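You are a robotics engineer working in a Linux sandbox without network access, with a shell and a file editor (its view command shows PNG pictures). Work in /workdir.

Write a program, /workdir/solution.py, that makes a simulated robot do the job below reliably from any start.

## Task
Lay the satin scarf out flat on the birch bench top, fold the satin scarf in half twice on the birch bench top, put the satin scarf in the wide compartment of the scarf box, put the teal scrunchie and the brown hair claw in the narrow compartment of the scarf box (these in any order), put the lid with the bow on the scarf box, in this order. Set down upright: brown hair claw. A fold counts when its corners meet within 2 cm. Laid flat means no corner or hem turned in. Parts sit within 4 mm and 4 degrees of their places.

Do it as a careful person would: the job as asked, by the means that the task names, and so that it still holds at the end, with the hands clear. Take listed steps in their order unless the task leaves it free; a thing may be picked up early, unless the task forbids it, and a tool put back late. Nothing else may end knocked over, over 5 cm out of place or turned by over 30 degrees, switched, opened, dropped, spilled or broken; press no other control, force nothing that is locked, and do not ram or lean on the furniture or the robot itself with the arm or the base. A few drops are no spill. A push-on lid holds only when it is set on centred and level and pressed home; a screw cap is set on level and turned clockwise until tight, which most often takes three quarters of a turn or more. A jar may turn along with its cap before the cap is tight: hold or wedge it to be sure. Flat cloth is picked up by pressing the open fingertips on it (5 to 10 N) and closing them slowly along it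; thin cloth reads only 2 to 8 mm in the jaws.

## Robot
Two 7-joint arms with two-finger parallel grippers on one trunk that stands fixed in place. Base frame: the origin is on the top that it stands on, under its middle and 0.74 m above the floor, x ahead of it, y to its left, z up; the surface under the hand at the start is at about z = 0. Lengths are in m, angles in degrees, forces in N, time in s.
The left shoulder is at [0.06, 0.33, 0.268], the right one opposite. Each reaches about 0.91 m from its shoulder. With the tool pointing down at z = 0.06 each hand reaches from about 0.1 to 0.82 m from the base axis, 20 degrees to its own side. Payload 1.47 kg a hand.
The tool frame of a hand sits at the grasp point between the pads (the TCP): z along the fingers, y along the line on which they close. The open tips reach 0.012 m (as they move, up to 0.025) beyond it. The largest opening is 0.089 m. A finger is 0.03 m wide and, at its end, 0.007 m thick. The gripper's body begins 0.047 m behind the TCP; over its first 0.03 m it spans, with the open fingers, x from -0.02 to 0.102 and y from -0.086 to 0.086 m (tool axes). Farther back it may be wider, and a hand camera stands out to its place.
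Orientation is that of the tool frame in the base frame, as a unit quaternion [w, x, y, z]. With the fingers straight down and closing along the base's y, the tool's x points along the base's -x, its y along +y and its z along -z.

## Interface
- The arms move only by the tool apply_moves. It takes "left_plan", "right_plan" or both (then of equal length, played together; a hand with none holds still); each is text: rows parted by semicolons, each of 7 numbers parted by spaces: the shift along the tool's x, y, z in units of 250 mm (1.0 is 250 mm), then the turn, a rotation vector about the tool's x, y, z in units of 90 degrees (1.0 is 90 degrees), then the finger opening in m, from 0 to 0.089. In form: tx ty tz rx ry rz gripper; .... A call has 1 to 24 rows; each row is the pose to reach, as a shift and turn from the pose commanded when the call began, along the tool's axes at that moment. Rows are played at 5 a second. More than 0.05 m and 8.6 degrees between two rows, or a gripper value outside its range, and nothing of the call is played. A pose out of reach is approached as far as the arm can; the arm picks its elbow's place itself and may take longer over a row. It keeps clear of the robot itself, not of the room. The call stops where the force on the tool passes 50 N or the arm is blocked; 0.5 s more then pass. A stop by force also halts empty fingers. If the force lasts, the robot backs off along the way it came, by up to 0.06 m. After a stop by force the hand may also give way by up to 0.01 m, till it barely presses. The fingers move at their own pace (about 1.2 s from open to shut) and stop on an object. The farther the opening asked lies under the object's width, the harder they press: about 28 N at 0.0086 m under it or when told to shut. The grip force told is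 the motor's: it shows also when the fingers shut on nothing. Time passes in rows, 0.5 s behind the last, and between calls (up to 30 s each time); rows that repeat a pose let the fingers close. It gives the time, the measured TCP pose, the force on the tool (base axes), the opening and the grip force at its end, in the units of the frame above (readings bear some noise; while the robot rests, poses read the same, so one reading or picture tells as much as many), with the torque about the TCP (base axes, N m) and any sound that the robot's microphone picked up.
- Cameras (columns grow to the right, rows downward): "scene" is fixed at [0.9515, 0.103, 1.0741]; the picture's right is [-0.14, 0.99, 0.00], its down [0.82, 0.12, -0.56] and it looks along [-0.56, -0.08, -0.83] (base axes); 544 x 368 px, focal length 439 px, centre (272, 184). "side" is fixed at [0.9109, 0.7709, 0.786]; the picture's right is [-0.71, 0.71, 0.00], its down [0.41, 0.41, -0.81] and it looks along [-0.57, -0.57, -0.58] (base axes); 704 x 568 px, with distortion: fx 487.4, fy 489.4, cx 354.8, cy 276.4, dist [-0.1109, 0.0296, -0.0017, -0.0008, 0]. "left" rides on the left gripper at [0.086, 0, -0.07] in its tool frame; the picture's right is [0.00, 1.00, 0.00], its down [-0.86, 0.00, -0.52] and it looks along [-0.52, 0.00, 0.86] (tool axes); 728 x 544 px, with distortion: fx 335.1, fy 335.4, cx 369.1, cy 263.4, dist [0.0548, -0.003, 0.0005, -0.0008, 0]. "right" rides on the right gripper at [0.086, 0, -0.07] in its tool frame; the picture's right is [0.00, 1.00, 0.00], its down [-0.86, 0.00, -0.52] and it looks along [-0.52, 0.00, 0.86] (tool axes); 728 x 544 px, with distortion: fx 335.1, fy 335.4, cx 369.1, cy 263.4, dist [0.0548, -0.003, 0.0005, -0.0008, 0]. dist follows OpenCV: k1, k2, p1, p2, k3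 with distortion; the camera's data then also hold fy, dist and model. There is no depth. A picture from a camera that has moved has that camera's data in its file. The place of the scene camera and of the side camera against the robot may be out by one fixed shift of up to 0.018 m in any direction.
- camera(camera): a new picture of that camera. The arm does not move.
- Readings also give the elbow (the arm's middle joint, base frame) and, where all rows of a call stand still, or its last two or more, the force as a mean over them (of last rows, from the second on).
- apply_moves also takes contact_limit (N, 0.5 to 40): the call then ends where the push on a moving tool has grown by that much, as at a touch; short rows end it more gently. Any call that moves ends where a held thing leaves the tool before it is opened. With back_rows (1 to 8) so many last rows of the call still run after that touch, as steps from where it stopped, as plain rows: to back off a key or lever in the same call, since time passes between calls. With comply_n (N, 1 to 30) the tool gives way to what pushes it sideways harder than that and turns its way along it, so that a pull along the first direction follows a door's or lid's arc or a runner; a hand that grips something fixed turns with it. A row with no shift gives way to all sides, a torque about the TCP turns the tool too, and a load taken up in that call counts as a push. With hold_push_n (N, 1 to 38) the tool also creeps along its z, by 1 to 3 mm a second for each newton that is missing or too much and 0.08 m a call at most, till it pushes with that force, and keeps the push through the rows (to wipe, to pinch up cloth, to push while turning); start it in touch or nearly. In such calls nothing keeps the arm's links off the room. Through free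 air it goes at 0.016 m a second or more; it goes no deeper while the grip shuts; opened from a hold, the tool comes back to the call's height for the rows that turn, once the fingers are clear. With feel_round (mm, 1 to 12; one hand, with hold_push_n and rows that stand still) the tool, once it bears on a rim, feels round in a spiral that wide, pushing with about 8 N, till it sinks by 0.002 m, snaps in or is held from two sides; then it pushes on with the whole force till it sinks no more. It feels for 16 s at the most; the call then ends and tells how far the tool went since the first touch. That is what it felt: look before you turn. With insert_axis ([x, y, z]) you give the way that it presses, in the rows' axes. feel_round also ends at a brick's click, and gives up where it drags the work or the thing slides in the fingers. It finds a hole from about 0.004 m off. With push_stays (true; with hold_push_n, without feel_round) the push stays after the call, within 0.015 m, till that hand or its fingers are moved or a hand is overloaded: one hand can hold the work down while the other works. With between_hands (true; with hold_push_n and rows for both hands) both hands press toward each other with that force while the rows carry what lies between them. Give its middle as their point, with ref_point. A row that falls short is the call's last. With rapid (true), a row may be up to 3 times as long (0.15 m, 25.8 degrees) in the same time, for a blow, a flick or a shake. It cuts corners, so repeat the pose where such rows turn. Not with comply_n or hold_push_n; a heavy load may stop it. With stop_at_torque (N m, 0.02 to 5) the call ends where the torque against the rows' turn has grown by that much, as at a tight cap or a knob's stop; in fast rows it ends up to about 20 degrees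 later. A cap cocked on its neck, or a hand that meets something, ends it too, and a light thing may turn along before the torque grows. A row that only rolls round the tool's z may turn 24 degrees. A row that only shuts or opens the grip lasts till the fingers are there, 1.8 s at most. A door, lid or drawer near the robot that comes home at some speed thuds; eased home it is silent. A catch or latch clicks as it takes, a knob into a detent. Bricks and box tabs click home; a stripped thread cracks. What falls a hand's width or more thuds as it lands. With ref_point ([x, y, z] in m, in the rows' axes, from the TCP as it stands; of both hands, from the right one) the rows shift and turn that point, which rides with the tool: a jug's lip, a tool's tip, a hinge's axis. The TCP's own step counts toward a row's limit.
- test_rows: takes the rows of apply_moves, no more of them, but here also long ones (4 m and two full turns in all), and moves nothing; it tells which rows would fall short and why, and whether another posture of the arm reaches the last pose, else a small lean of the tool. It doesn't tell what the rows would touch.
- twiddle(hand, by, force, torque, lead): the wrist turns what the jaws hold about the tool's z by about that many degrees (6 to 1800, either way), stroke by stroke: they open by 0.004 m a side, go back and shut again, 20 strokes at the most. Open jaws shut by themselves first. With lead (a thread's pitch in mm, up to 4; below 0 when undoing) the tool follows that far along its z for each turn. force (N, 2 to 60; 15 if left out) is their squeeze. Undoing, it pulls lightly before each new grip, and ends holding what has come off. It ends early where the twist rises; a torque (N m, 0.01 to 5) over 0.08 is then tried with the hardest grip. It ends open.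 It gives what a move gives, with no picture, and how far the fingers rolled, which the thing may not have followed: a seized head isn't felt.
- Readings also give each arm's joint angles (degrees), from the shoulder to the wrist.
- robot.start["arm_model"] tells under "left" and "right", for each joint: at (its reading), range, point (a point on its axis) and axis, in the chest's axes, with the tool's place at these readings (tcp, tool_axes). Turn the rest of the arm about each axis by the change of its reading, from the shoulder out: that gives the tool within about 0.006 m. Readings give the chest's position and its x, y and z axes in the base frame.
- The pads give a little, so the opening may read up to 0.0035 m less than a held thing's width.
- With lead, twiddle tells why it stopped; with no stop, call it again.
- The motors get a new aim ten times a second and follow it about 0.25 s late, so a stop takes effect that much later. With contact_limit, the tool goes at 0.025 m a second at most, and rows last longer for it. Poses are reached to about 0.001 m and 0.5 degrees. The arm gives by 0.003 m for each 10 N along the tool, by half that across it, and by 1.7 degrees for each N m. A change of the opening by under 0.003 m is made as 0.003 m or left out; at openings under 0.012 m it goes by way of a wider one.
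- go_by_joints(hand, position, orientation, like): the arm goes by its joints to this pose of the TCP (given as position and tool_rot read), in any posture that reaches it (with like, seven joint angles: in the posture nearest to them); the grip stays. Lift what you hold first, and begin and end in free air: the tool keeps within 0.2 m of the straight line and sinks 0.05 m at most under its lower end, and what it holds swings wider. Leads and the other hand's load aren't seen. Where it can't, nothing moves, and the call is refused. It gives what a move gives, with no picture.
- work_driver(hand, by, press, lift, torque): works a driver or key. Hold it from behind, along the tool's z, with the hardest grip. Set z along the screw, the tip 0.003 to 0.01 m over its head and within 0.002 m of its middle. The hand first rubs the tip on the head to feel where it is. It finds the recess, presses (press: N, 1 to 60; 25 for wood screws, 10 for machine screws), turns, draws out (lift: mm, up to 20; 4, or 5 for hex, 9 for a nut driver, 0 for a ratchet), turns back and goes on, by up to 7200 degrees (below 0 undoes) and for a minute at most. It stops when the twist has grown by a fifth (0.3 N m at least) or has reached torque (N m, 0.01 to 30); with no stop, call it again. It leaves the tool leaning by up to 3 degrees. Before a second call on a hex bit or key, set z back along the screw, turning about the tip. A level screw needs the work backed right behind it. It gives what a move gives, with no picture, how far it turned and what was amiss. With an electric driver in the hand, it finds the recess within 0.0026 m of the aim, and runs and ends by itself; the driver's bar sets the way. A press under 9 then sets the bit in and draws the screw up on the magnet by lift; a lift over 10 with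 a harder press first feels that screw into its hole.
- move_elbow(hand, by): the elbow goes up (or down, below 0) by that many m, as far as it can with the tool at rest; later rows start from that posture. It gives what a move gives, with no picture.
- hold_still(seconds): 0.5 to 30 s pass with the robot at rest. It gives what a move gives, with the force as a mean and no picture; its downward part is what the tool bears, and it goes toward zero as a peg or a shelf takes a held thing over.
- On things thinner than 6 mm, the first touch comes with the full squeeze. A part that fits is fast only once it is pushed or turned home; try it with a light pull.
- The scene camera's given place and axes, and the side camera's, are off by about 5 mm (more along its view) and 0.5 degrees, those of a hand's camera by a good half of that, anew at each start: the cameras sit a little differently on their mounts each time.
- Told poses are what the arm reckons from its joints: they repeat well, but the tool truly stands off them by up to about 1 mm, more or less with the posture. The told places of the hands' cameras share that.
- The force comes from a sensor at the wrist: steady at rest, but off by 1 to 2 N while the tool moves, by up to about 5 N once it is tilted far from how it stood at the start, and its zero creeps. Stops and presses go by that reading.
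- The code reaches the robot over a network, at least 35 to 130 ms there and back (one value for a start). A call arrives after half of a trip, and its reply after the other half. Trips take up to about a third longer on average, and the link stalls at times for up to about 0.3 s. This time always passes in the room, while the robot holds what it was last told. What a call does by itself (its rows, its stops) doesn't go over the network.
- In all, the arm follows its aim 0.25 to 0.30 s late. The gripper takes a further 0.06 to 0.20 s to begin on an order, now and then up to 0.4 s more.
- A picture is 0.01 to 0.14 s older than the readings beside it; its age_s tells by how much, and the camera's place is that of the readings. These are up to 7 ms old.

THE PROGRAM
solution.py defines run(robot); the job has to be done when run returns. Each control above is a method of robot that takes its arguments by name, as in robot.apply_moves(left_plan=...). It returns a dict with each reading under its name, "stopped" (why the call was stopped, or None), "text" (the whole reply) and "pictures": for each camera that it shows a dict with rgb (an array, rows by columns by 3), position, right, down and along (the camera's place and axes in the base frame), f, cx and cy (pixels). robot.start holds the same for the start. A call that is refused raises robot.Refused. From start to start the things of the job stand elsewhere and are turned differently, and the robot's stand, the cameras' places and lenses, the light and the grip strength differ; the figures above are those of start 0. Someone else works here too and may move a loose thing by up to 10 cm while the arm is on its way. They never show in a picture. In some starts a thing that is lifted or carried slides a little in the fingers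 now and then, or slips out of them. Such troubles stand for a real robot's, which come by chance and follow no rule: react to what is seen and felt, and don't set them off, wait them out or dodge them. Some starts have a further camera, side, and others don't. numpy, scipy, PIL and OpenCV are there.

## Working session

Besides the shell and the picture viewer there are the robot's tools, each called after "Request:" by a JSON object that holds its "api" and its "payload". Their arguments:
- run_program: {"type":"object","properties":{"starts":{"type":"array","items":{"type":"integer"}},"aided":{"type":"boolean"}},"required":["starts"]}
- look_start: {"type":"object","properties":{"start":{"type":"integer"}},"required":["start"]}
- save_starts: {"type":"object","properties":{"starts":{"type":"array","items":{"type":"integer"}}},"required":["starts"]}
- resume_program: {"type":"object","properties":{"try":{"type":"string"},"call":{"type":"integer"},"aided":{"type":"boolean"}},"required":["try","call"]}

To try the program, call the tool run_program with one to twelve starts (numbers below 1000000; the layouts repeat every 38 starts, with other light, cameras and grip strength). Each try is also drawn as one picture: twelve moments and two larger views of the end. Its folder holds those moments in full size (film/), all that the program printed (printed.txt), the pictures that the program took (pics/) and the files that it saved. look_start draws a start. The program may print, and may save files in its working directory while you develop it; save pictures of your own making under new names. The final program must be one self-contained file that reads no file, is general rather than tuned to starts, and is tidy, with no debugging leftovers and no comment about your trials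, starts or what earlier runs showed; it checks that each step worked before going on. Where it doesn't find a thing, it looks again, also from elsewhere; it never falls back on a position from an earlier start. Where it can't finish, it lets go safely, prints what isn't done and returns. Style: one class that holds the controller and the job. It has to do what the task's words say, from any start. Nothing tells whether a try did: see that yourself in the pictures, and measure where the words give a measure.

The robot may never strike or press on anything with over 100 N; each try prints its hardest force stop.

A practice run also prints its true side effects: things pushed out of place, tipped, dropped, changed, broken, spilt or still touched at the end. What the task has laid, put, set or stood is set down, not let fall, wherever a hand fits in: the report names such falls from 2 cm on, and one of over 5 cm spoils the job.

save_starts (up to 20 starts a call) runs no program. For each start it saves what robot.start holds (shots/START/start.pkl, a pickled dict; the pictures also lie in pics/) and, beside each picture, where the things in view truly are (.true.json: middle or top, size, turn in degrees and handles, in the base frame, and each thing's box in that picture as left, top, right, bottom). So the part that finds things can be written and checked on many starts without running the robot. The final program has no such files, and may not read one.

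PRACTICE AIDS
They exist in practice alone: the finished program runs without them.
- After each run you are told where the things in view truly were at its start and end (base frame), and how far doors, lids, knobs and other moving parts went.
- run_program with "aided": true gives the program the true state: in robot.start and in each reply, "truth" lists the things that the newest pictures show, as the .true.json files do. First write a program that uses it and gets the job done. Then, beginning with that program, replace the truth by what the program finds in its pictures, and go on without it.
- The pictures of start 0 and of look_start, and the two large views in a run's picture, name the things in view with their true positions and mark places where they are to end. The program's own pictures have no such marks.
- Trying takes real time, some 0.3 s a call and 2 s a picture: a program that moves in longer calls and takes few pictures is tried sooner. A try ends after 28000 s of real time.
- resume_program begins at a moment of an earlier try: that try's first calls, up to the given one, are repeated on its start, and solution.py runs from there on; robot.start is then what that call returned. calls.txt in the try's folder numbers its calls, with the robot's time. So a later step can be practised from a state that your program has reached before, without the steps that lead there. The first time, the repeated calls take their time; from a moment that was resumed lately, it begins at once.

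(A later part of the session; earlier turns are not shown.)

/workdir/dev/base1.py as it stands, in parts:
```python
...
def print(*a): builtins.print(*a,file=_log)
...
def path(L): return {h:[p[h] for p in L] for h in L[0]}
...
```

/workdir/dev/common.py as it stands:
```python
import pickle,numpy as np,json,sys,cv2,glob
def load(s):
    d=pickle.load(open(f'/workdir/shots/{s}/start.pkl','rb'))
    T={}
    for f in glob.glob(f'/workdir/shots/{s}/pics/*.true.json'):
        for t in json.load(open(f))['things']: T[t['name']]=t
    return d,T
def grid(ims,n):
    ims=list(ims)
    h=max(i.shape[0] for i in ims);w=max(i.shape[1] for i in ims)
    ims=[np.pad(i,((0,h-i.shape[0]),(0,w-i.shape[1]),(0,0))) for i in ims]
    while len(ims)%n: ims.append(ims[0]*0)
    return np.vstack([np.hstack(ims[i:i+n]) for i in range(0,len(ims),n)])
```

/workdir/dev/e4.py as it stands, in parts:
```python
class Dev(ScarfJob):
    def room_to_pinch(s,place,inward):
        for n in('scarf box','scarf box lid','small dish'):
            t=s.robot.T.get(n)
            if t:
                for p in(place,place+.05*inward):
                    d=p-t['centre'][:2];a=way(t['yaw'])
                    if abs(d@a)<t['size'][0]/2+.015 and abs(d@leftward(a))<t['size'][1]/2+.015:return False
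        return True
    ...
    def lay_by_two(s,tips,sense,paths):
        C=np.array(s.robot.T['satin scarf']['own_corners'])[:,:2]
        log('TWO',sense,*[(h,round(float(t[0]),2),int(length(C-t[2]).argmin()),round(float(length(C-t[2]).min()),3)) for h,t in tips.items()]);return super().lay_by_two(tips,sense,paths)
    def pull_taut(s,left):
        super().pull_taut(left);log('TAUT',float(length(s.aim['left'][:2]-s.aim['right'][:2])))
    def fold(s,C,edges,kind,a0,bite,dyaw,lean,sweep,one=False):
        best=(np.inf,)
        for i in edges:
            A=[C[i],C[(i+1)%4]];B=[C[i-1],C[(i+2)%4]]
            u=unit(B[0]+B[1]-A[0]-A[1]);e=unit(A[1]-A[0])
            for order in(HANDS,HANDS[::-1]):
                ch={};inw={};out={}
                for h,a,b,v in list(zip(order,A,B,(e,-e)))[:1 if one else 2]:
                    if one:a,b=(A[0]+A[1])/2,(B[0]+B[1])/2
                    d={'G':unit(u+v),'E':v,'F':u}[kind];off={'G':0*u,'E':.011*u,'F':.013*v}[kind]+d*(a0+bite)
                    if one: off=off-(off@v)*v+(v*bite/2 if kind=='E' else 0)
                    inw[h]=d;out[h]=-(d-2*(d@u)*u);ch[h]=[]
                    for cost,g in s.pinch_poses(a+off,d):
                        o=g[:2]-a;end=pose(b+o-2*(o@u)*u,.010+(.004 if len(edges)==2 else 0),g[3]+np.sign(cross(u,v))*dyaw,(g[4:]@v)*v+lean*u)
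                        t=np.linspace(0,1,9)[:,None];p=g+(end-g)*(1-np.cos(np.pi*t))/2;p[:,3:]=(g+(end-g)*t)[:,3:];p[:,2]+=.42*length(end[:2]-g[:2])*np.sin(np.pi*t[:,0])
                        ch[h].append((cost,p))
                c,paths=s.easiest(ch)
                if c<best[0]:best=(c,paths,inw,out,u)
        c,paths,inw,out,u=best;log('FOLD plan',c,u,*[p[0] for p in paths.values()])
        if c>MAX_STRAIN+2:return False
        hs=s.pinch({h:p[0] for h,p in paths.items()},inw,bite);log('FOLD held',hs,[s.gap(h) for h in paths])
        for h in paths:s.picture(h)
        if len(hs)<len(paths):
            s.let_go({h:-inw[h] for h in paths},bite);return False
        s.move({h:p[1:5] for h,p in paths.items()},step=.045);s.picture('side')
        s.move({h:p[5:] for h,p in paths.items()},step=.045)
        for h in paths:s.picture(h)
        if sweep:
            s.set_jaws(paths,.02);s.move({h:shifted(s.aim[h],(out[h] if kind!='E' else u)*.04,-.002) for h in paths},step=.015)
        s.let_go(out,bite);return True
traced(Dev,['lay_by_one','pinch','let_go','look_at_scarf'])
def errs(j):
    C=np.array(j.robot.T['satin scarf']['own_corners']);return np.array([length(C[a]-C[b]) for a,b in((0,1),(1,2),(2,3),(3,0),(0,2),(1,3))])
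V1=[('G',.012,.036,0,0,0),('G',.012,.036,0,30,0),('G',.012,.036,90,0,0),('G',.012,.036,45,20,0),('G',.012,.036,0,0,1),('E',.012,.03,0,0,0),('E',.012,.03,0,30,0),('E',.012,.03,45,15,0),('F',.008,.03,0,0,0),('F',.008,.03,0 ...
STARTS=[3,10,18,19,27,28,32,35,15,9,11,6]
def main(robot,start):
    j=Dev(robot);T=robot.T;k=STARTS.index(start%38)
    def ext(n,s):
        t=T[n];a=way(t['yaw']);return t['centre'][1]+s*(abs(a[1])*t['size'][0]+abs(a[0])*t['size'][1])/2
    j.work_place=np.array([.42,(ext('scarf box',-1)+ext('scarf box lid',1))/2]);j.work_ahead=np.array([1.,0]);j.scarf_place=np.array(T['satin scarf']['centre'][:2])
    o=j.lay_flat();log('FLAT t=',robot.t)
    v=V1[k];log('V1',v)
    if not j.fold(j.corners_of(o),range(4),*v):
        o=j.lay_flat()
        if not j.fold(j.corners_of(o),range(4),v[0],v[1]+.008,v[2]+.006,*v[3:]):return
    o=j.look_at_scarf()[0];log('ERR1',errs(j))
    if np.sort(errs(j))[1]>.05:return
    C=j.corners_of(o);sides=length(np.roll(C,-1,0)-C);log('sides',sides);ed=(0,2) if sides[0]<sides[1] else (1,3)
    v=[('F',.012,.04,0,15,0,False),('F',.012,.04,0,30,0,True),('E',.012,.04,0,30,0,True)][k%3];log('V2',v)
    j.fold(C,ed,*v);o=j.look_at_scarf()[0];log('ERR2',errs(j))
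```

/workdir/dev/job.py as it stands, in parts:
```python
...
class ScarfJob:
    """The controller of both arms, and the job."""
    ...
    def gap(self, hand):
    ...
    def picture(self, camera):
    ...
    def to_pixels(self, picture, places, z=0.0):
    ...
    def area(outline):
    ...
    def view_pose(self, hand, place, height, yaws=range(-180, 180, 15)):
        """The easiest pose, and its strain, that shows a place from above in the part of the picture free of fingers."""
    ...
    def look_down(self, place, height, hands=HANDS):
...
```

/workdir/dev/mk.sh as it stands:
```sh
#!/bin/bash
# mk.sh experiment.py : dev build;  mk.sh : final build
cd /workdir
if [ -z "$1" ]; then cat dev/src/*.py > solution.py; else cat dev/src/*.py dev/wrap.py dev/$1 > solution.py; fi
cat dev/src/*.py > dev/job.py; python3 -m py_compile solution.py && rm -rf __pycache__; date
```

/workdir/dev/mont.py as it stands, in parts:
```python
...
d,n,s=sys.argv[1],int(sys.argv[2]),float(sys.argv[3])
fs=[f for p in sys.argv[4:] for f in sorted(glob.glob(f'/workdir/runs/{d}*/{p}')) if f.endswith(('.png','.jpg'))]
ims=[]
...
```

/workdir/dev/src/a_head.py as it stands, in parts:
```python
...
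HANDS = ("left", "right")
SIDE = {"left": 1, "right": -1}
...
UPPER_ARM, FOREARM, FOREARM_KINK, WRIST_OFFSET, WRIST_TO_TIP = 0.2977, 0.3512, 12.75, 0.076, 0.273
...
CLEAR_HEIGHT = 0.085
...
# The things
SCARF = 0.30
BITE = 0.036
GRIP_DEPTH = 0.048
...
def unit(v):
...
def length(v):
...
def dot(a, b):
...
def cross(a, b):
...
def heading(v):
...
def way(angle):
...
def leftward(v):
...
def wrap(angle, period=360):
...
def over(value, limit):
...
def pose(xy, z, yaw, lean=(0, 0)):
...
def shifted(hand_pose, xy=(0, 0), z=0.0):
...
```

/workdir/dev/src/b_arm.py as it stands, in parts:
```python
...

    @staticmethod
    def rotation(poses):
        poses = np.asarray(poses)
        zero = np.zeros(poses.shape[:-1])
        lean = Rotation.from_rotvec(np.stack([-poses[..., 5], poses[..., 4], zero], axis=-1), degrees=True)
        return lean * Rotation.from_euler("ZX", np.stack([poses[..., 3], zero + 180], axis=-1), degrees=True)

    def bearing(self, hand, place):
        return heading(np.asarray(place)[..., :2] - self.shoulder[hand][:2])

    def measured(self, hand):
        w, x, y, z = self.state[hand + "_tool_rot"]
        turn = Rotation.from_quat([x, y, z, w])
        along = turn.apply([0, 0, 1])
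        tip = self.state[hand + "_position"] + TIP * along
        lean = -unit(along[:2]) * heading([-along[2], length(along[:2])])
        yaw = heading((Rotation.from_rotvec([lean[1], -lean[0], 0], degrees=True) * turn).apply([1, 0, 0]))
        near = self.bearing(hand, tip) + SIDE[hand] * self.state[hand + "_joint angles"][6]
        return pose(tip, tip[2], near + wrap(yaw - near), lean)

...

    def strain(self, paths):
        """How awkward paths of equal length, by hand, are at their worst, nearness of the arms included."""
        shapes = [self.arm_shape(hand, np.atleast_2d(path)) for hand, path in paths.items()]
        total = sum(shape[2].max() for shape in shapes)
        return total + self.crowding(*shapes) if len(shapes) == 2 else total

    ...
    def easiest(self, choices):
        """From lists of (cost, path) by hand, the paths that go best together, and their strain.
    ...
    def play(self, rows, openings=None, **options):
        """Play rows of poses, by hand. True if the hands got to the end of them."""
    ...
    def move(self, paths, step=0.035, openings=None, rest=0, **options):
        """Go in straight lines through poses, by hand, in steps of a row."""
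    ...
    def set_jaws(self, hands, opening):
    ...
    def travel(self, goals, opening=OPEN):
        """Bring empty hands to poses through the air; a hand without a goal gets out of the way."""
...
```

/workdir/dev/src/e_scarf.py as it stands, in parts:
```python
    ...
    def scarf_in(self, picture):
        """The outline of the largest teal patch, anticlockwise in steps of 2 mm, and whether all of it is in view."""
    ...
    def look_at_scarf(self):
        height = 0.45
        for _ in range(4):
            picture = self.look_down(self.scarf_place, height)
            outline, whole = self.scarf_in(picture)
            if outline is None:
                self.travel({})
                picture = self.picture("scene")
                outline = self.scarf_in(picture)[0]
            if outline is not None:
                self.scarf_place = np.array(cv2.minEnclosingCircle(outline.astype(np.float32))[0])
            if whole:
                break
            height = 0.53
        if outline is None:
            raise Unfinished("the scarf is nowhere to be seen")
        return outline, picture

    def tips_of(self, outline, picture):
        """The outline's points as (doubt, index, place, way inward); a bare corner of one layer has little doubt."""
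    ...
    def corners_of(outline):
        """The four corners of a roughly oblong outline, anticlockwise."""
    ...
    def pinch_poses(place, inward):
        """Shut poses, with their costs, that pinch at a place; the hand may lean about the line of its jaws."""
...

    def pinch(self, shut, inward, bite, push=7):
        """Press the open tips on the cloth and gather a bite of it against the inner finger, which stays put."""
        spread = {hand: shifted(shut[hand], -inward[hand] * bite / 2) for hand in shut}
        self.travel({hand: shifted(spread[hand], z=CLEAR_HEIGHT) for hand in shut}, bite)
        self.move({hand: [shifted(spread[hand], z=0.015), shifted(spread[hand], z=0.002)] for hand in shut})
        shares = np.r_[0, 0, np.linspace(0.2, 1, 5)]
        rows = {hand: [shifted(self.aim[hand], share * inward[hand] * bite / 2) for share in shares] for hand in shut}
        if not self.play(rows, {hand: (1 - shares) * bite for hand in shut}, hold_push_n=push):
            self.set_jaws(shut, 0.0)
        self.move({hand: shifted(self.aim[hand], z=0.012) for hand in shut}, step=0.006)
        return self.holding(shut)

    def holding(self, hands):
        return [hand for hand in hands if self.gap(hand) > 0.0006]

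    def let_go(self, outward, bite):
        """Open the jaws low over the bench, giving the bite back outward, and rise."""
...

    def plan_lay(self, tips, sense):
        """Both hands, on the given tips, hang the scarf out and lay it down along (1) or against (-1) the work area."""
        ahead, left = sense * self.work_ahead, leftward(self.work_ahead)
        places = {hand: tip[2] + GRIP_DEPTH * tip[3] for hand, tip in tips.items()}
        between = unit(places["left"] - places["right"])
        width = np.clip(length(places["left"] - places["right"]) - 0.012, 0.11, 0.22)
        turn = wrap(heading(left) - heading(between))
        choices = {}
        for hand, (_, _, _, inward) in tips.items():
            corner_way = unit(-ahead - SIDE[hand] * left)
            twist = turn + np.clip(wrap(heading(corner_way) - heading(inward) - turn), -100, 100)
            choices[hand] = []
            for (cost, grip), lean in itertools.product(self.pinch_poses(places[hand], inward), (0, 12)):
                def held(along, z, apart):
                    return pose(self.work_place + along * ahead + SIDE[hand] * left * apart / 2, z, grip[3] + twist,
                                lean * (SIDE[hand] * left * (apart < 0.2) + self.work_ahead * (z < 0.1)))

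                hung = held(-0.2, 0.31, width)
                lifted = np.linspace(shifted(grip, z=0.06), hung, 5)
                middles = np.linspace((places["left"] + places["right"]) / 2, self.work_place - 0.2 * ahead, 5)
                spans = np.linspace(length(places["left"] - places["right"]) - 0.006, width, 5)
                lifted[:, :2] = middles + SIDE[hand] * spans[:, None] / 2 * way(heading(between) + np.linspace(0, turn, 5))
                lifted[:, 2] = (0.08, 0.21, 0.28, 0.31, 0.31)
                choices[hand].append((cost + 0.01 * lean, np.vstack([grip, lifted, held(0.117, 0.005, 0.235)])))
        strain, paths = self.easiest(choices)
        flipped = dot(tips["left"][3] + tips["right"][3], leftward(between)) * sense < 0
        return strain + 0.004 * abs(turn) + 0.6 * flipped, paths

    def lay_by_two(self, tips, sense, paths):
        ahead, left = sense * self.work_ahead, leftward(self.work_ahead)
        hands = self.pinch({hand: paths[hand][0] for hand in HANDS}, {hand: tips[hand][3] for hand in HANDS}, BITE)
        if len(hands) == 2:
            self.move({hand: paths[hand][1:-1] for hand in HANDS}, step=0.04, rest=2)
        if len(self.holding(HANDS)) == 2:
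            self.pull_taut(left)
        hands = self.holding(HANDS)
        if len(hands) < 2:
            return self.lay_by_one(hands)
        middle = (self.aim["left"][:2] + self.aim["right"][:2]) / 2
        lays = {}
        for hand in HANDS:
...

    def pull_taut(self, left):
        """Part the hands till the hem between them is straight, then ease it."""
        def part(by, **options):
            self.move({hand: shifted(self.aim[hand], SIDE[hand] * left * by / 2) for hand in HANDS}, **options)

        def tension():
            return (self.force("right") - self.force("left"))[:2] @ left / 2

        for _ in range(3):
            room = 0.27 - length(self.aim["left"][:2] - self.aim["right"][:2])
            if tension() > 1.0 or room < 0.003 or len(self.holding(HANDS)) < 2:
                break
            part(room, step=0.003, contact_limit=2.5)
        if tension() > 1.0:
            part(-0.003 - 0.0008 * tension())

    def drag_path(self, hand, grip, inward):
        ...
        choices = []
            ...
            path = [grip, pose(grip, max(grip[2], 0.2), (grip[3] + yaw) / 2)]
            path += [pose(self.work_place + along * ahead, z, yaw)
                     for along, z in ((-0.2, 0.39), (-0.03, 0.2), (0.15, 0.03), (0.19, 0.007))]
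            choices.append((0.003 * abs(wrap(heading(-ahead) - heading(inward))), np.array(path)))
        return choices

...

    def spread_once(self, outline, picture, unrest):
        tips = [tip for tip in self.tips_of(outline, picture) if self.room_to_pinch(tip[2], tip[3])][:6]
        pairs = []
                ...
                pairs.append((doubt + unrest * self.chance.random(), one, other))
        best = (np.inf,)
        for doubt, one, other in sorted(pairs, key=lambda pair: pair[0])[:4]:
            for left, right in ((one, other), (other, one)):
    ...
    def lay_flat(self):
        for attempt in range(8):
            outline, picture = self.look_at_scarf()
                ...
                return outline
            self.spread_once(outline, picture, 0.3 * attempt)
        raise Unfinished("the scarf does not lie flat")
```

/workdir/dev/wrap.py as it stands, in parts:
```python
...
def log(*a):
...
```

View /workdir/dev/m.png

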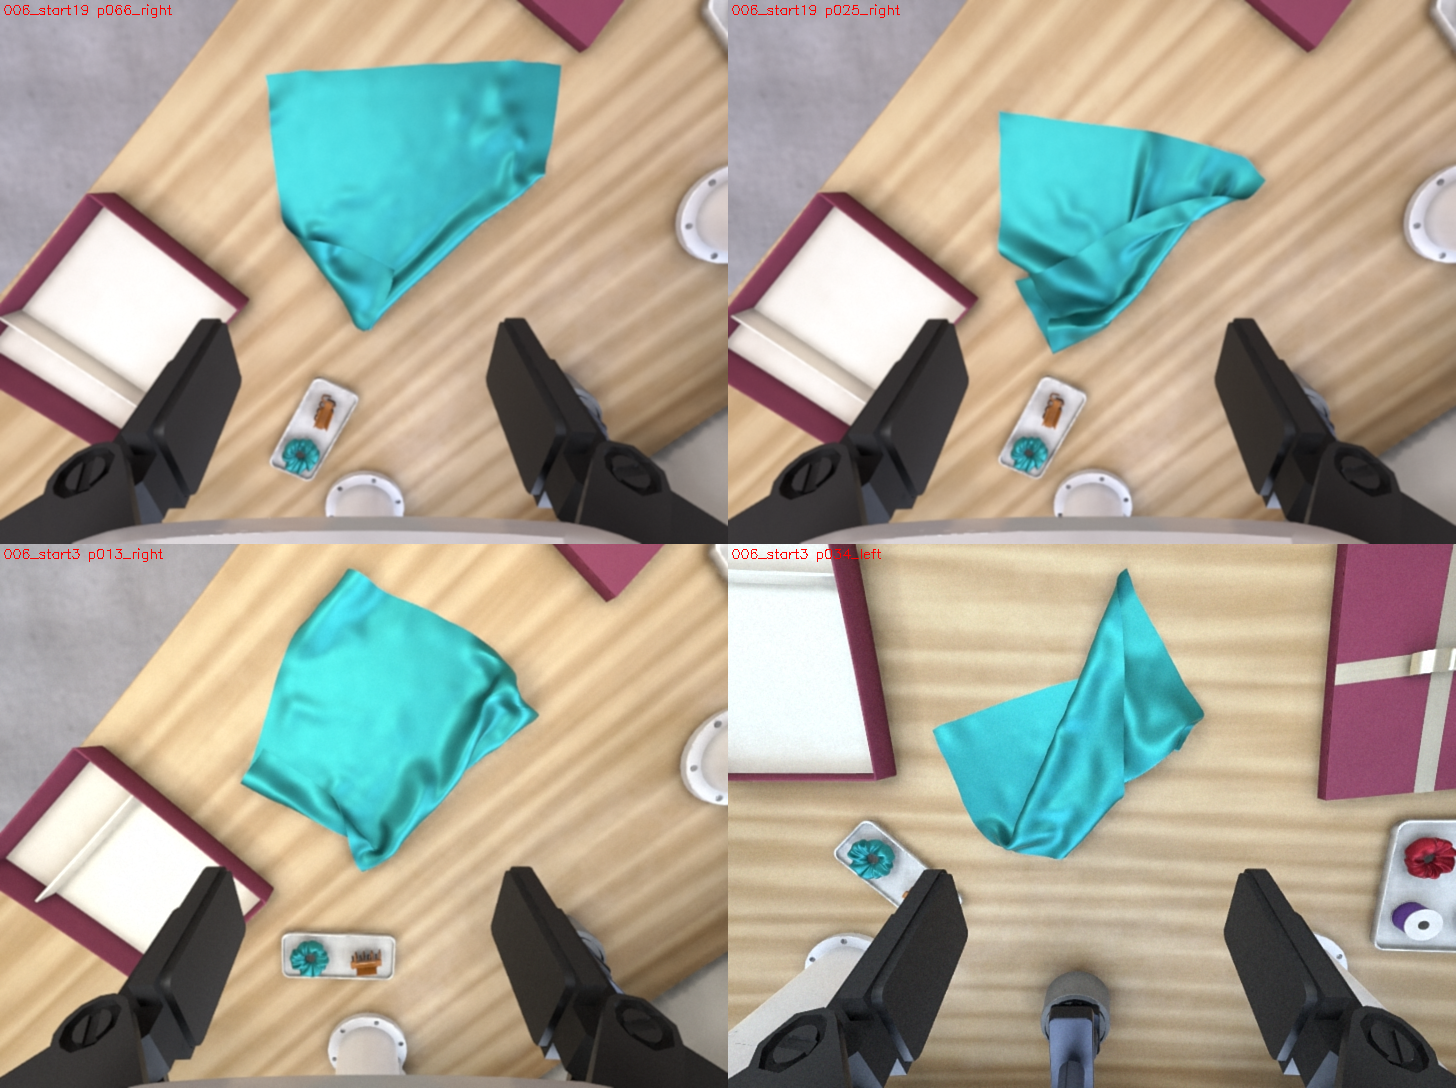

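```bash
cd /workdir/dev && python3 - <<'E'
import re
p='src/a_head.py';s=open(p).read();s=s.replace('SCARF = 0.30','SCARF = 0.35');open(p,'w').write(s)
p='src/e_scarf.py';s=open(p).read()
a=s.index('    def pinch(self');b=s.index('    def holding')
s=s[:a]+'''    def pinch(self, shut, inward, bite, tries=1):
        """Pinch cloth so that the jaws end shut at the given poses; gives the hands that hold some."""
        self.travel({hand: shifted(shut[hand], -inward[hand] * bite / 2, CLEAR_HEIGHT) for hand in shut}, bite)
        empty = list(shut)
        for attempt in range(tries):
            if attempt:
                self.set_jaws(empty, bite + 0.016 * attempt)
            self.gather({hand: shifted(shut[hand], 0.012 * attempt * inward[hand]) for hand in empty}, inward)
            empty = [hand for hand in shut if not self.holding([hand])]
            if not empty:
                break
        return self.holding(shut)

    def gather(self, shut, inward, push=7):
        """Press the open tips on the cloth and gather what lies between them against the inner finger."""
        strokes = {hand: inward[hand] * self.opening[hand] / 2 for hand in shut}
        self.move({hand: [shifted(shut[hand], -strokes[hand], z) for z in (0.015, 0.002)] for hand in shut})
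        shares = np.r_[0, 0, np.linspace(0.2, 1, 5)]
        rows = {hand: [shifted(self.aim[hand], share * strokes[hand]) for share in shares] for hand in shut}
        if not self.play(rows, {hand: (1 - shares) * self.opening[hand] for hand in shut}, hold_push_n=push):
            self.set_jaws(shut, 0.0)
        self.move({hand: shifted(self.aim[hand], z=0.012) for hand in shut}, step=0.006)

'''+s[b:]
a=s.index('    def plan_lay');b=s.index('    def pull_taut')
s=s[:a]+'''    def plan_lay(self, tips, sense):
        """Both hands, on the given tips, hang the scarf out and lay it down along (1) or against (-1) the work area."""
        ahead, left = sense * self.work_ahead, leftward(self.work_ahead)
        places = {hand: tip[2] + GRIP_DEPTH * tip[3] for hand, tip in tips.items()}
        between, span = unit(places["left"] - places["right"]), length(places["left"] - places["right"])
        turn = wrap(heading(left) - heading(between))
        flipped = dot(tips["left"][3] + tips["right"][3], leftward(between)) * sense < 0
        middles = np.linspace((places["left"] + places["right"]) / 2, self.work_place + LAY[0, 0] * ahead, 5)
        spans = np.linspace(span - 0.008, np.clip(span - 0.014, 0.12, 0.275), 5)
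        halves = spans[:, None] / 2 * way(heading(between) + np.linspace(0, turn, 5))
        choices = {hand: [] for hand in tips}
        for hand, (_, _, _, inward) in tips.items():
            corner_way = unit((ahead if flipped else -ahead) - SIDE[hand] * left)
            twist = turn + np.clip(wrap(heading(corner_way) - heading(inward) - turn), -45, 45)
            hung = middles[-1] + SIDE[hand] * halves[-1]
            laid = self.work_place + LAY[-1, 0] * ahead + SIDE[hand] * left * 0.14
            for cost, grip in self.pinch_poses(places[hand], inward):
                lean = self.easy_lean(hand, hung, LAY[0, 1]) + 150 * over(0.22, spans[-1]) * SIDE[hand] * left
                lifted = np.linspace(grip, pose(hung, 0, grip[3] + twist, lean), 5)
                lifted[:, :3] = np.c_[middles + SIDE[hand] * halves, LAY[0, 1] * np.array([0.2, 0.6, 0.85, 1, 1])]
                end = pose(laid, LAY[-1, 1], grip[3] + twist, self.easy_lean(hand, laid, 0))
                choices[hand].append((cost, np.vstack([grip, lifted, end])))
        strain, paths = self.easiest(choices)
        return strain + 0.004 * abs(turn) + 0.6 * flipped, paths

    def lay_by_two(self, tips, sense, paths):
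        ahead, left = sense * self.work_ahead, leftward(self.work_ahead)
        hands = self.pinch({hand: paths[hand][0] for hand in HANDS}, {hand: tips[hand][3] for hand in HANDS}, BITE, 2)
        if len(hands) == 2:
            self.move({hand: paths[hand][1:-1] for hand in HANDS}, step=0.04, rest=2)
        if len(self.holding(HANDS)) == 2:
            self.pull_taut(left)
        hands = self.holding(HANDS)
        if len(hands) < 2:
            return self.lay_by_one(hands)
        middle = (self.aim["left"][:2] + self.aim["right"][:2]) / 2
        lays = {hand: np.linspace(self.aim[hand], paths[hand][-1], 9)[[1, 4, 8, 8]] for hand in HANDS}
        for hand in HANDS:
            lays[hand][:, :3] = np.c_[self.aim[hand][:2] - middle + self.work_place + LAY[1:, :1] * ahead, LAY[1:, 1]]
        self.move(lays, step=0.035)
        hands = self.holding(HANDS)
        if hands and self.aim[hands[0]][2] > 0.03:
            return self.lay_by_one(hands[:1])
        self.let_go({hand: self.along_jaws(hand, SIDE[hand] * left) for hand in HANDS}, BITE)
        self.scarf_place = self.work_place

'''+s[b:]
s=s.replace('room = 0.27 - length','room = SCARF - 0.02 - length')
s=s.replace('''            path += [pose(self.work_place + along * ahead, z, yaw)
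                     for along, z in ((-0.2, 0.39), (-0.03, 0.2), (0.15, 0.03), (0.19, 0.007))]
''','''            for along, z in ((-0.22, 0.46), (-0.03, 0.23), (0.16, 0.03), (0.2, 0.007)):
                place = self.work_place + along * ahead
                path.append(pose(place, z, yaw, self.easy_lean(hand, place, z)))
''')
a=s.index('    def spread_once');b=s.index('        best = (np.inf,)\n        for doubt, one')
s=s[:a]+'''    @staticmethod
    def pairs_of(tips, outline):
        """Pairs of tips with the doubt that they are the two ends of one hem."""
        pairs = []
        for one, other in itertools.permutations(tips, 2):
            apart = length(one[2] - other[2])
            arc = np.roll(outline, -one[1], axis=0)[:(other[1] - one[1]) % len(outline)]
            if 0.13 < apart < SCARF + 0.02 and len(arc) < len(outline) / 2:
                bulge = over(cross(arc - one[2], unit(other[2] - one[2])), 0.008).mean()
                doubts = np.minimum(sorted([one[0], other[0]]), 2.5)
                pairs.append((doubts @ (1, 0.6) + 9 * over(SCARF - 0.015, apart) + bulge / 0.02, one, other))
        return sorted(pairs, key=lambda pair: pair[0])

    def spread_once(self, outline, picture, unrest):
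        tips = [tip for tip in self.tips_of(outline, picture) if self.room_to_pinch(tip[2], tip[3])][:9]
        pairs = [(doubt + unrest * self.chance.random(), *pair) for doubt, *pair in self.pairs_of(tips, outline)]
'''+s[b:]
s=s.replace('key=lambda pair: pair[0])[:4]','key=lambda pair: pair[0])[:7]').replace('0.3 * attempt','0.4 * over(attempt, 2)').replace('height = 0.45','height = 0.5').replace('height = 0.53','height = 0.56')
open(p,'w').write(s)
p='src/a_head.py';s=open(p).read();s=s.replace('BOX = (','LAY = np.array([[-0.225, 0.39], [-0.17, 0.325], [-0.04, 0.2], [0.11, 0.03], [0.142, 0.007]])\nBOX = (');open(p,'w').write(s)
p='src/b_arm.py';s=open(p).read()
s=s.replace('''    def strain(self, paths):''','''    def easy_lean(self, hand, place, z):
        """The lean that brings a far place within reach, or keeps the wrist clear of the robot at a near one."""
        outward = place - self.shoulder[hand][:2]
        far = np.sqrt(0.59**2 - min(z, 0.5) ** 2) + WRIST_OFFSET
        lean = unit(outward) * (200 * over(0.26, length(outward)) - min(170 * over(length(outward), far), 40))
        return lean + unit(place) * 200 * over(0.2, length(place))

    def along_jaws(self, hand, towards):
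        """The level direction of the line of the jaws, in the sense nearer to the given one."""
        line = leftward(way(self.aim[hand][3]))
        return line if line @ towards > 0 else -line

    def strain(self, paths):''')
open(p,'w').write(s)
E
./mk.sh e4.py; cat t1.py
cat > t2.py <<'E'
import sys,os
from common import *
from job import *
class R: start=load(3)[0]
class J(ScarfJob):
    def room_to_pinch(s,a,b):return True
    def lay_by_two(s,tips,sense,paths): s.did=('two',tips,sense,paths)
    def pinch(s,shut,*a): s.did=('one',shut);return []
    def lay_by_one(s,*a):pass
j=J(R);j.work_place=np.array([.42,-.05]);j.work_ahead=np.array([1.,0])
ims=[]
for f in [f for g in sys.argv[2:] for f in sorted(glob.glob('/workdir/runs/'+g))]:
    p=pickle.load(open(f,'rb'));im=cv2.imread(f[:-3]+'png');p['rgb']=im[...,::-1].copy()
    if p['position'][2]<.4 or p['camera'] not in HANDS: continue
    o,w=j.scarf_in(p)
    if not w: continue
    c=np.array(cv2.minEnclosingCircle(o.astype(np.float32))[0]);N=320;K=N/.52
    g=np.stack(np.meshgrid(c[0]+.26-np.arange(N)/K,c[1]+.26-np.arange(N)/K,indexing='ij'),-1)
    im=cv2.remap(im,j.to_pixels(p,g).astype(np.float32),None,cv2.INTER_LINEAR)
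    P=lambda q:(int((c[1]+.26-q[1])*K),int((c[0]+.26-q[0])*K))
    for q in p['truth'].get('satin scarf',{}).get('own_corners',[]):cv2.circle(im,P(q),5,(0,0,255),1)
    tips=j.tips_of(o,p)
    for t in tips:cv2.putText(im,'%.1f'%t[0],P(t[2]),0,.4,(0,0,0),1);cv2.line(im,P(t[2]),P(t[2]+.04*t[3]),(255,0,0),1)
    pr=j.pairs_of(tips,o)
    if pr:cv2.line(im,P(pr[0][1][2]),P(pr[0][2][2]),(0,255,255),2)
    j.did=None
    try:j.spread_once(o,p,0)
    except Exception as e:print(e)
    if j.did and j.did[0]=='two':cv2.line(im,P(j.did[1]['left'][2]),P(j.did[1]['right'][2]),(255,0,255),1)
    cv2.putText(im,'%s %s %.1f %s'%(f.split('/')[3],os.path.basename(f)[:4],pr[0][0] if pr else -1,j.did and j.did[0]=='two' and j.did[2]),(3,14),0,.45,(0,0,255),1);ims.append(im)
cv2.imwrite('m.png',grid(ims,int(sys.argv[1])))
E
time python3 t2.py 6 '006*/p*.pkl'
```

```text
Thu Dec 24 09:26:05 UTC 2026
from common import *
from job import *
import time
class R: pass
r=R();r.start=load(19)[0];j=ScarfJob(r)
j.work_place=np.array([.42,-.05]);j.work_ahead=np.array([1.,0]);j.room_to_pinch=lambda *a:True
j.lay_by_two=lambda t,s,p:print('two',{h:x[:3] for h,x in t.items()},s,'\n',np.round(p['left'],2),'\n',np.round(p['right'],2))
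j.pinch=lambda *a:print('pinch',a);j.lay_by_one=lambda *a:0
np.set_printoptions(suppress=True)
for f in ['../runs/004_start6/pics/003_right',sorted(glob.glob('../runs/005_start171/pics/*right.png'))[-1][:-4]]:
    p={k:np.array(v) if isinstance(v,list) else v for k,v in json.load(open(f+'.json')).items()};p['rgb']=cv2.imread(f+'.png')[...,::-1];p['camera']='right'
    o,w=j.scarf_in(p);print(w,j.area(o),[(round(t[0],2),t[2].round(3)) for t in j.tips_of(o,p)])
    t=time.time();j.spread_once(o,p,0);print(time.time()-t)
for h in HANDS: print(j.view_pose(h,[.42,-.05],.45),j.view_pose(h,[.42,-.05],.53))
real	0m2.235s
user	0m2.212s
sys	0m0.163s
```

View /workdir/dev/m.png

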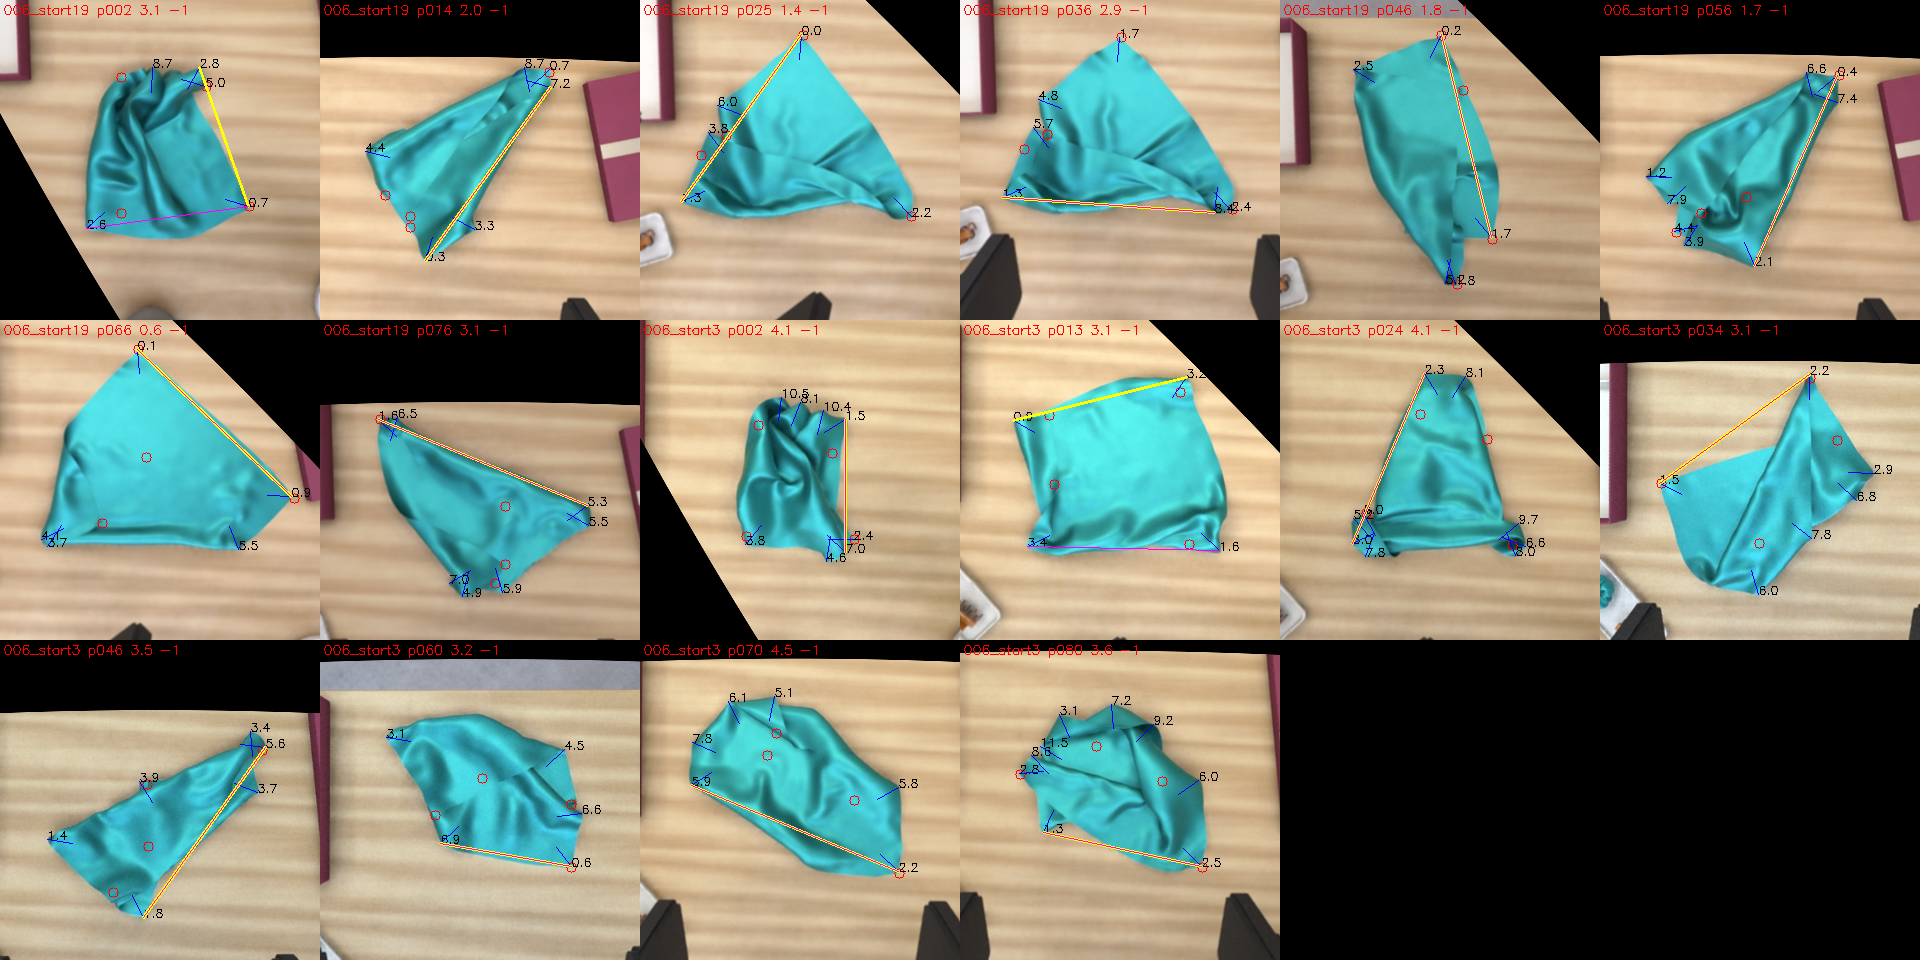

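```bash
cd /workdir/dev && python3 - <<'E'
from common import *
from job import *
G=[]
for s in range(38):
    T=load(s)[1]
    def ext(n,s):
        t=T[n];a=way(t['yaw']);return t['centre'][1]+s*(abs(a[1])*t['size'][0]+abs(a[0])*t['size'][1])/2
    try:G.append((round(ext('scarf box',-1)-ext('scarf box lid',1),3),s))
    except KeyError:pass
print([(float(a),b) for a,b in sorted(G)[::-1]])
print(load(3)[1]['wide compartment of the scarf box'])
s=open('e4.py').read()
a=s.index('def errs')
s=s[:a].replace("o)/.09","o)/.1225").replace("super().pull_taut(left);","super().pull_taut(left);s.picture('scene');").replace("s.picture('side')","s.picture('scene')")+'''def errs(j):
    C=np.array(j.robot.T['satin scarf']['own_corners']);return np.array([length(C[a]-C[b]) for a,b in((0,1),(1,2),(2,3),(3,0),(0,2),(1,3))])
def transfer(s,C,kind):
    T=s.robot.T;w=T['wide compartment of the scarf box'];W=np.array(w['top'][:2]);h='left';bite=.04
    c4=np.array(T['satin scarf']['own_corners'])[:,:2].mean(0);mid=C.mean(0);u=s.last_u
    far=C[np.argsort(-C@u)[:2]];far=far[np.argsort(length(far-c4))];v=unit(far[1]-far[0])
    d={'F':-u,'E':v,'G':unit(v-u)}[kind];p={'F':far.mean(0)+d*.052,'E':far.mean(0)-u*.02+v*bite/2,'G':far[0]+d*.058}[kind]
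    ch=[]
    for k in range(4):
        turn=wrap(w['yaw']+90*k-heading(u));o=length(p-mid)*way(heading(p-mid)+turn);go=way(heading(-d if kind=='G' else u)+turn);L=.2 if kind=='G' else .15
        for cost,g in s.pinch_poses(p,d):
            P=[g,shifted(g,z=.1)]+[pose(W+o+a*go,z,g[3]+turn,s.easy_lean(h,W+o+a*go,z)) for a,z in((-L+.02,L+.08),(-L+.01,L+.02),(-L/2,L/2+.03),(-.02,.035),(0,.018))]
            ch.append((cost+abs(turn)*.002,np.array(P)))
    c,paths=s.easiest({h:ch});log('TR plan',c);P=paths[h]
    log('TR held',s.pinch({h:P[0]},{h:d},bite),s.gap(h))
    s.move({h:P[1:3]},step=.045);s.picture('scene');s.move({h:P[3:]});s.picture(h)
    s.let_go({h:s.along_jaws(h,way(heading(-d)+P[-1,3]-P[0,3]))},.03)
    s.look_down(W,.35,[h]);log('ERR3',errs(s))
V1=[('G',.012,.036,0,0,0),('G',.012,.036,0,30,0),('G',.012,.036,-45,0,0),('G',.012,.036,45,20,0),('G',.012,.036,0,0,1),('E',.012,.032,0,0,0),('E',.012,.032,0,30,0),('G',.012,.036,-45,20,1),('F',.008,.032,0,0,0),('F',.008,.032,0,30,0),('F',.008,.032,0,0,1),('F',.0,.032,0,15,0)]
STARTS=[3,10,18,19,27,28,32,35,15,9,11,6]
def main(robot,start):
    j=Dev(robot);T=robot.T;k=STARTS.index(start%38)
    j.travel({h:j.view_pose(h,(.38,.38*SIDE[h]),.56,[0])[1] for h in HANDS});j.picture('left');j.picture('right')
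    def ext(n,s):
        t=T[n];a=way(t['yaw']);return t['centre'][1]+s*(abs(a[1])*t['size'][0]+abs(a[0])*t['size'][1])/2
    j.work_place=np.array([.42,(ext('scarf box',-1)+ext('scarf box lid',1))/2]);j.work_ahead=np.array([1.,0]);j.scarf_place=np.array(T['satin scarf']['centre'][:2])
    o=j.lay_flat();log('FLAT t=',robot.t)
    v=V1[k];log('V1',v)
    if not j.fold(j.corners_of(o),range(4),*v):
        o=j.lay_flat()
        if not j.fold(j.corners_of(o),range(4),v[0],v[1]+.008,v[2]+.006,*v[3:]):return
    o=j.look_at_scarf()[0];log('ERR1',errs(j))
    if np.sort(errs(j))[1]>.07:return
    C=j.corners_of(o);sides=length(np.roll(C,-1,0)-C);log('sides',sides);ed=(0,2) if sides[0]<sides[1] else (1,3)
    v=[('F',.012,.04,0,15,0,False),('F',.012,.04,0,30,0,True),('E',.012,.04,0,30,0,True),('F',.012,.04,0,15,1,False)][k%4];log('V2',v)
    j.fold(C,ed,*v);o=j.look_at_scarf()[0];log('ERR2',errs(j))
    if errs(j).max()>.08:return
    log('V3','FEG'[k%3]);transfer(j,j.corners_of(o),'FEG'[k%3])
'''
s=s.replace("log('FOLD plan'","s.last_u=u;log('FOLD plan'")
open('e4.py','w').write(s)
E
sed -i 's/for attempt in range(8):/for attempt in range(6):/' src/e_scarf.py; ./mk.sh e4.py; python3 -c "
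from common import *
from job import *
class R: start=load(3)[0]
j=ScarfJob(R)
for h in HANDS: print(j.view_pose(h,(.38,.38*SIDE[h]),.56,[0]),j.view_pose(h,(.42,-.05),.5))
"
```

```text
[(0.523, 3), (0.465, 11), (0.462, 19), (0.426, 10), (0.421, 28), (0.406, 27), (0.399, 35), (0.396, 15), (0.394, 18), (0.37, 2), (0.36, 6), (0.357, 32), (0.352, 20), (0.344, 25), (0.339, 9), (0.33, 37), (0.323, 33), (0.323, 5), (0.317, 1), (0.299, 16), (0.283, 13), (0.276, 0), (0.265, 30), (0.254, 4), (0.247, 29), (0.207, 7), (0.178, 31), (0.15, 8), (0.101, 22), (0.062, 23), (0.062, 12), (0.058, 26), (0.053, 24), (0.029, 14), (0.015, 21), (-0.014, 34), (-0.014, 17), (-0.089, 36)]
{'name': 'wide compartment of the scarf box', 'top': [0.46, 0.335, 0.004], 'size': [0.21, 0.21], 'yaw': 90.0}
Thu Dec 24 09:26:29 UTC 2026
(np.float64(2.6071902268285094), array([ 3.25825475e-01,  3.80000000e-01,  4.43050777e-01, -7.10542736e-15,
       -1.70000000e+01, -0.00000000e+00])) (np.float64(0.300229183041658), array([  0.37308348,  -0.07708726,   0.38305078,  30.        ,
       -14.72243186,  -8.5       ]))
(np.float64(2.6067318607451946), array([ 3.25825475e-01, -3.80000000e-01,  4.43050777e-01,  7.10542736e-15,
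       -1.70000000e+01, -0.00000000e+00])) (np.float64(0.11977081695834205), array([ 4.47087263e-01, -9.69165152e-02,  3.83050777e-01,  1.20000000e+02,
        8.50000000e+00, -1.47224319e+01]))
```

```bash
cd /workdir/dev && python3 - <<'E'
s=open('e4.py').read()
s=s.replace("    j.work_place=np.array([.42,(ext('scarf box',-1)+ext('scarf box lid',1))/2]);","""    t=T['scarf box lid'];yaw=t['yaw']+(90 if t['size'][0]>t['size'][1] else 0);y2=yaw+wrap(90-yaw,180)
    c,P=j.easiest({'right':[(0,np.array([pose(t['centre'],.018,yaw),pose(t['centre'],.06,yaw),pose((.48,-.6),.06,y2),pose((.48,-.6),.019,y2)]))]});P=P['right']
    j.travel({'right':shifted(P[0],z=.07)},.05);j.move({'right':P[0]});j.set_jaws(['right'],0);j.move({'right':P[1:]});j.set_jaws(['right'],.05)
    j.work_place=np.array([.42,min(0,ext('scarf box',-1)-.25)]);log('WORK',j.work_place);""")
open('e4.py','w').write(s)
from common import *
from job import *
for s in [3,10,18,19,27,28,32,35,15,9,11,6]:
    T=load(s)[1];t=T['scarf box'];a=way(t['yaw']);print(s,round(t['centre'][1]-(abs(a[1])*t['size'][0]+abs(a[0])*t['size'][1])/2,3),T['scarf box lid']['size'],T.get('order tray',{}).get('centre'))
E
./mk.sh e4.py
```

```text
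3 0.227 [0.225, 0.299, 0.042] None
10 0.107 [0.225, 0.299, 0.042] [0.195, -0.505, 0.006]
18 0.117 [0.225, 0.299, 0.042] None
19 0.193 [0.225, 0.299, 0.042] None
27 0.158 [0.225, 0.299, 0.042] None
28 0.13 [0.225, 0.299, 0.042] [0.195, -0.505, 0.006]
32 0.123 [0.225, 0.299, 0.042] None
35 0.147 [0.225, 0.299, 0.042] None
15 0.132 [0.225, 0.299, 0.042] None
9 0.158 [0.225, 0.299, 0.042] None
11 0.201 [0.225, 0.299, 0.042] None
6 0.133 [0.225, 0.299, 0.042] None
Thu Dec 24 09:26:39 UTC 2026
```

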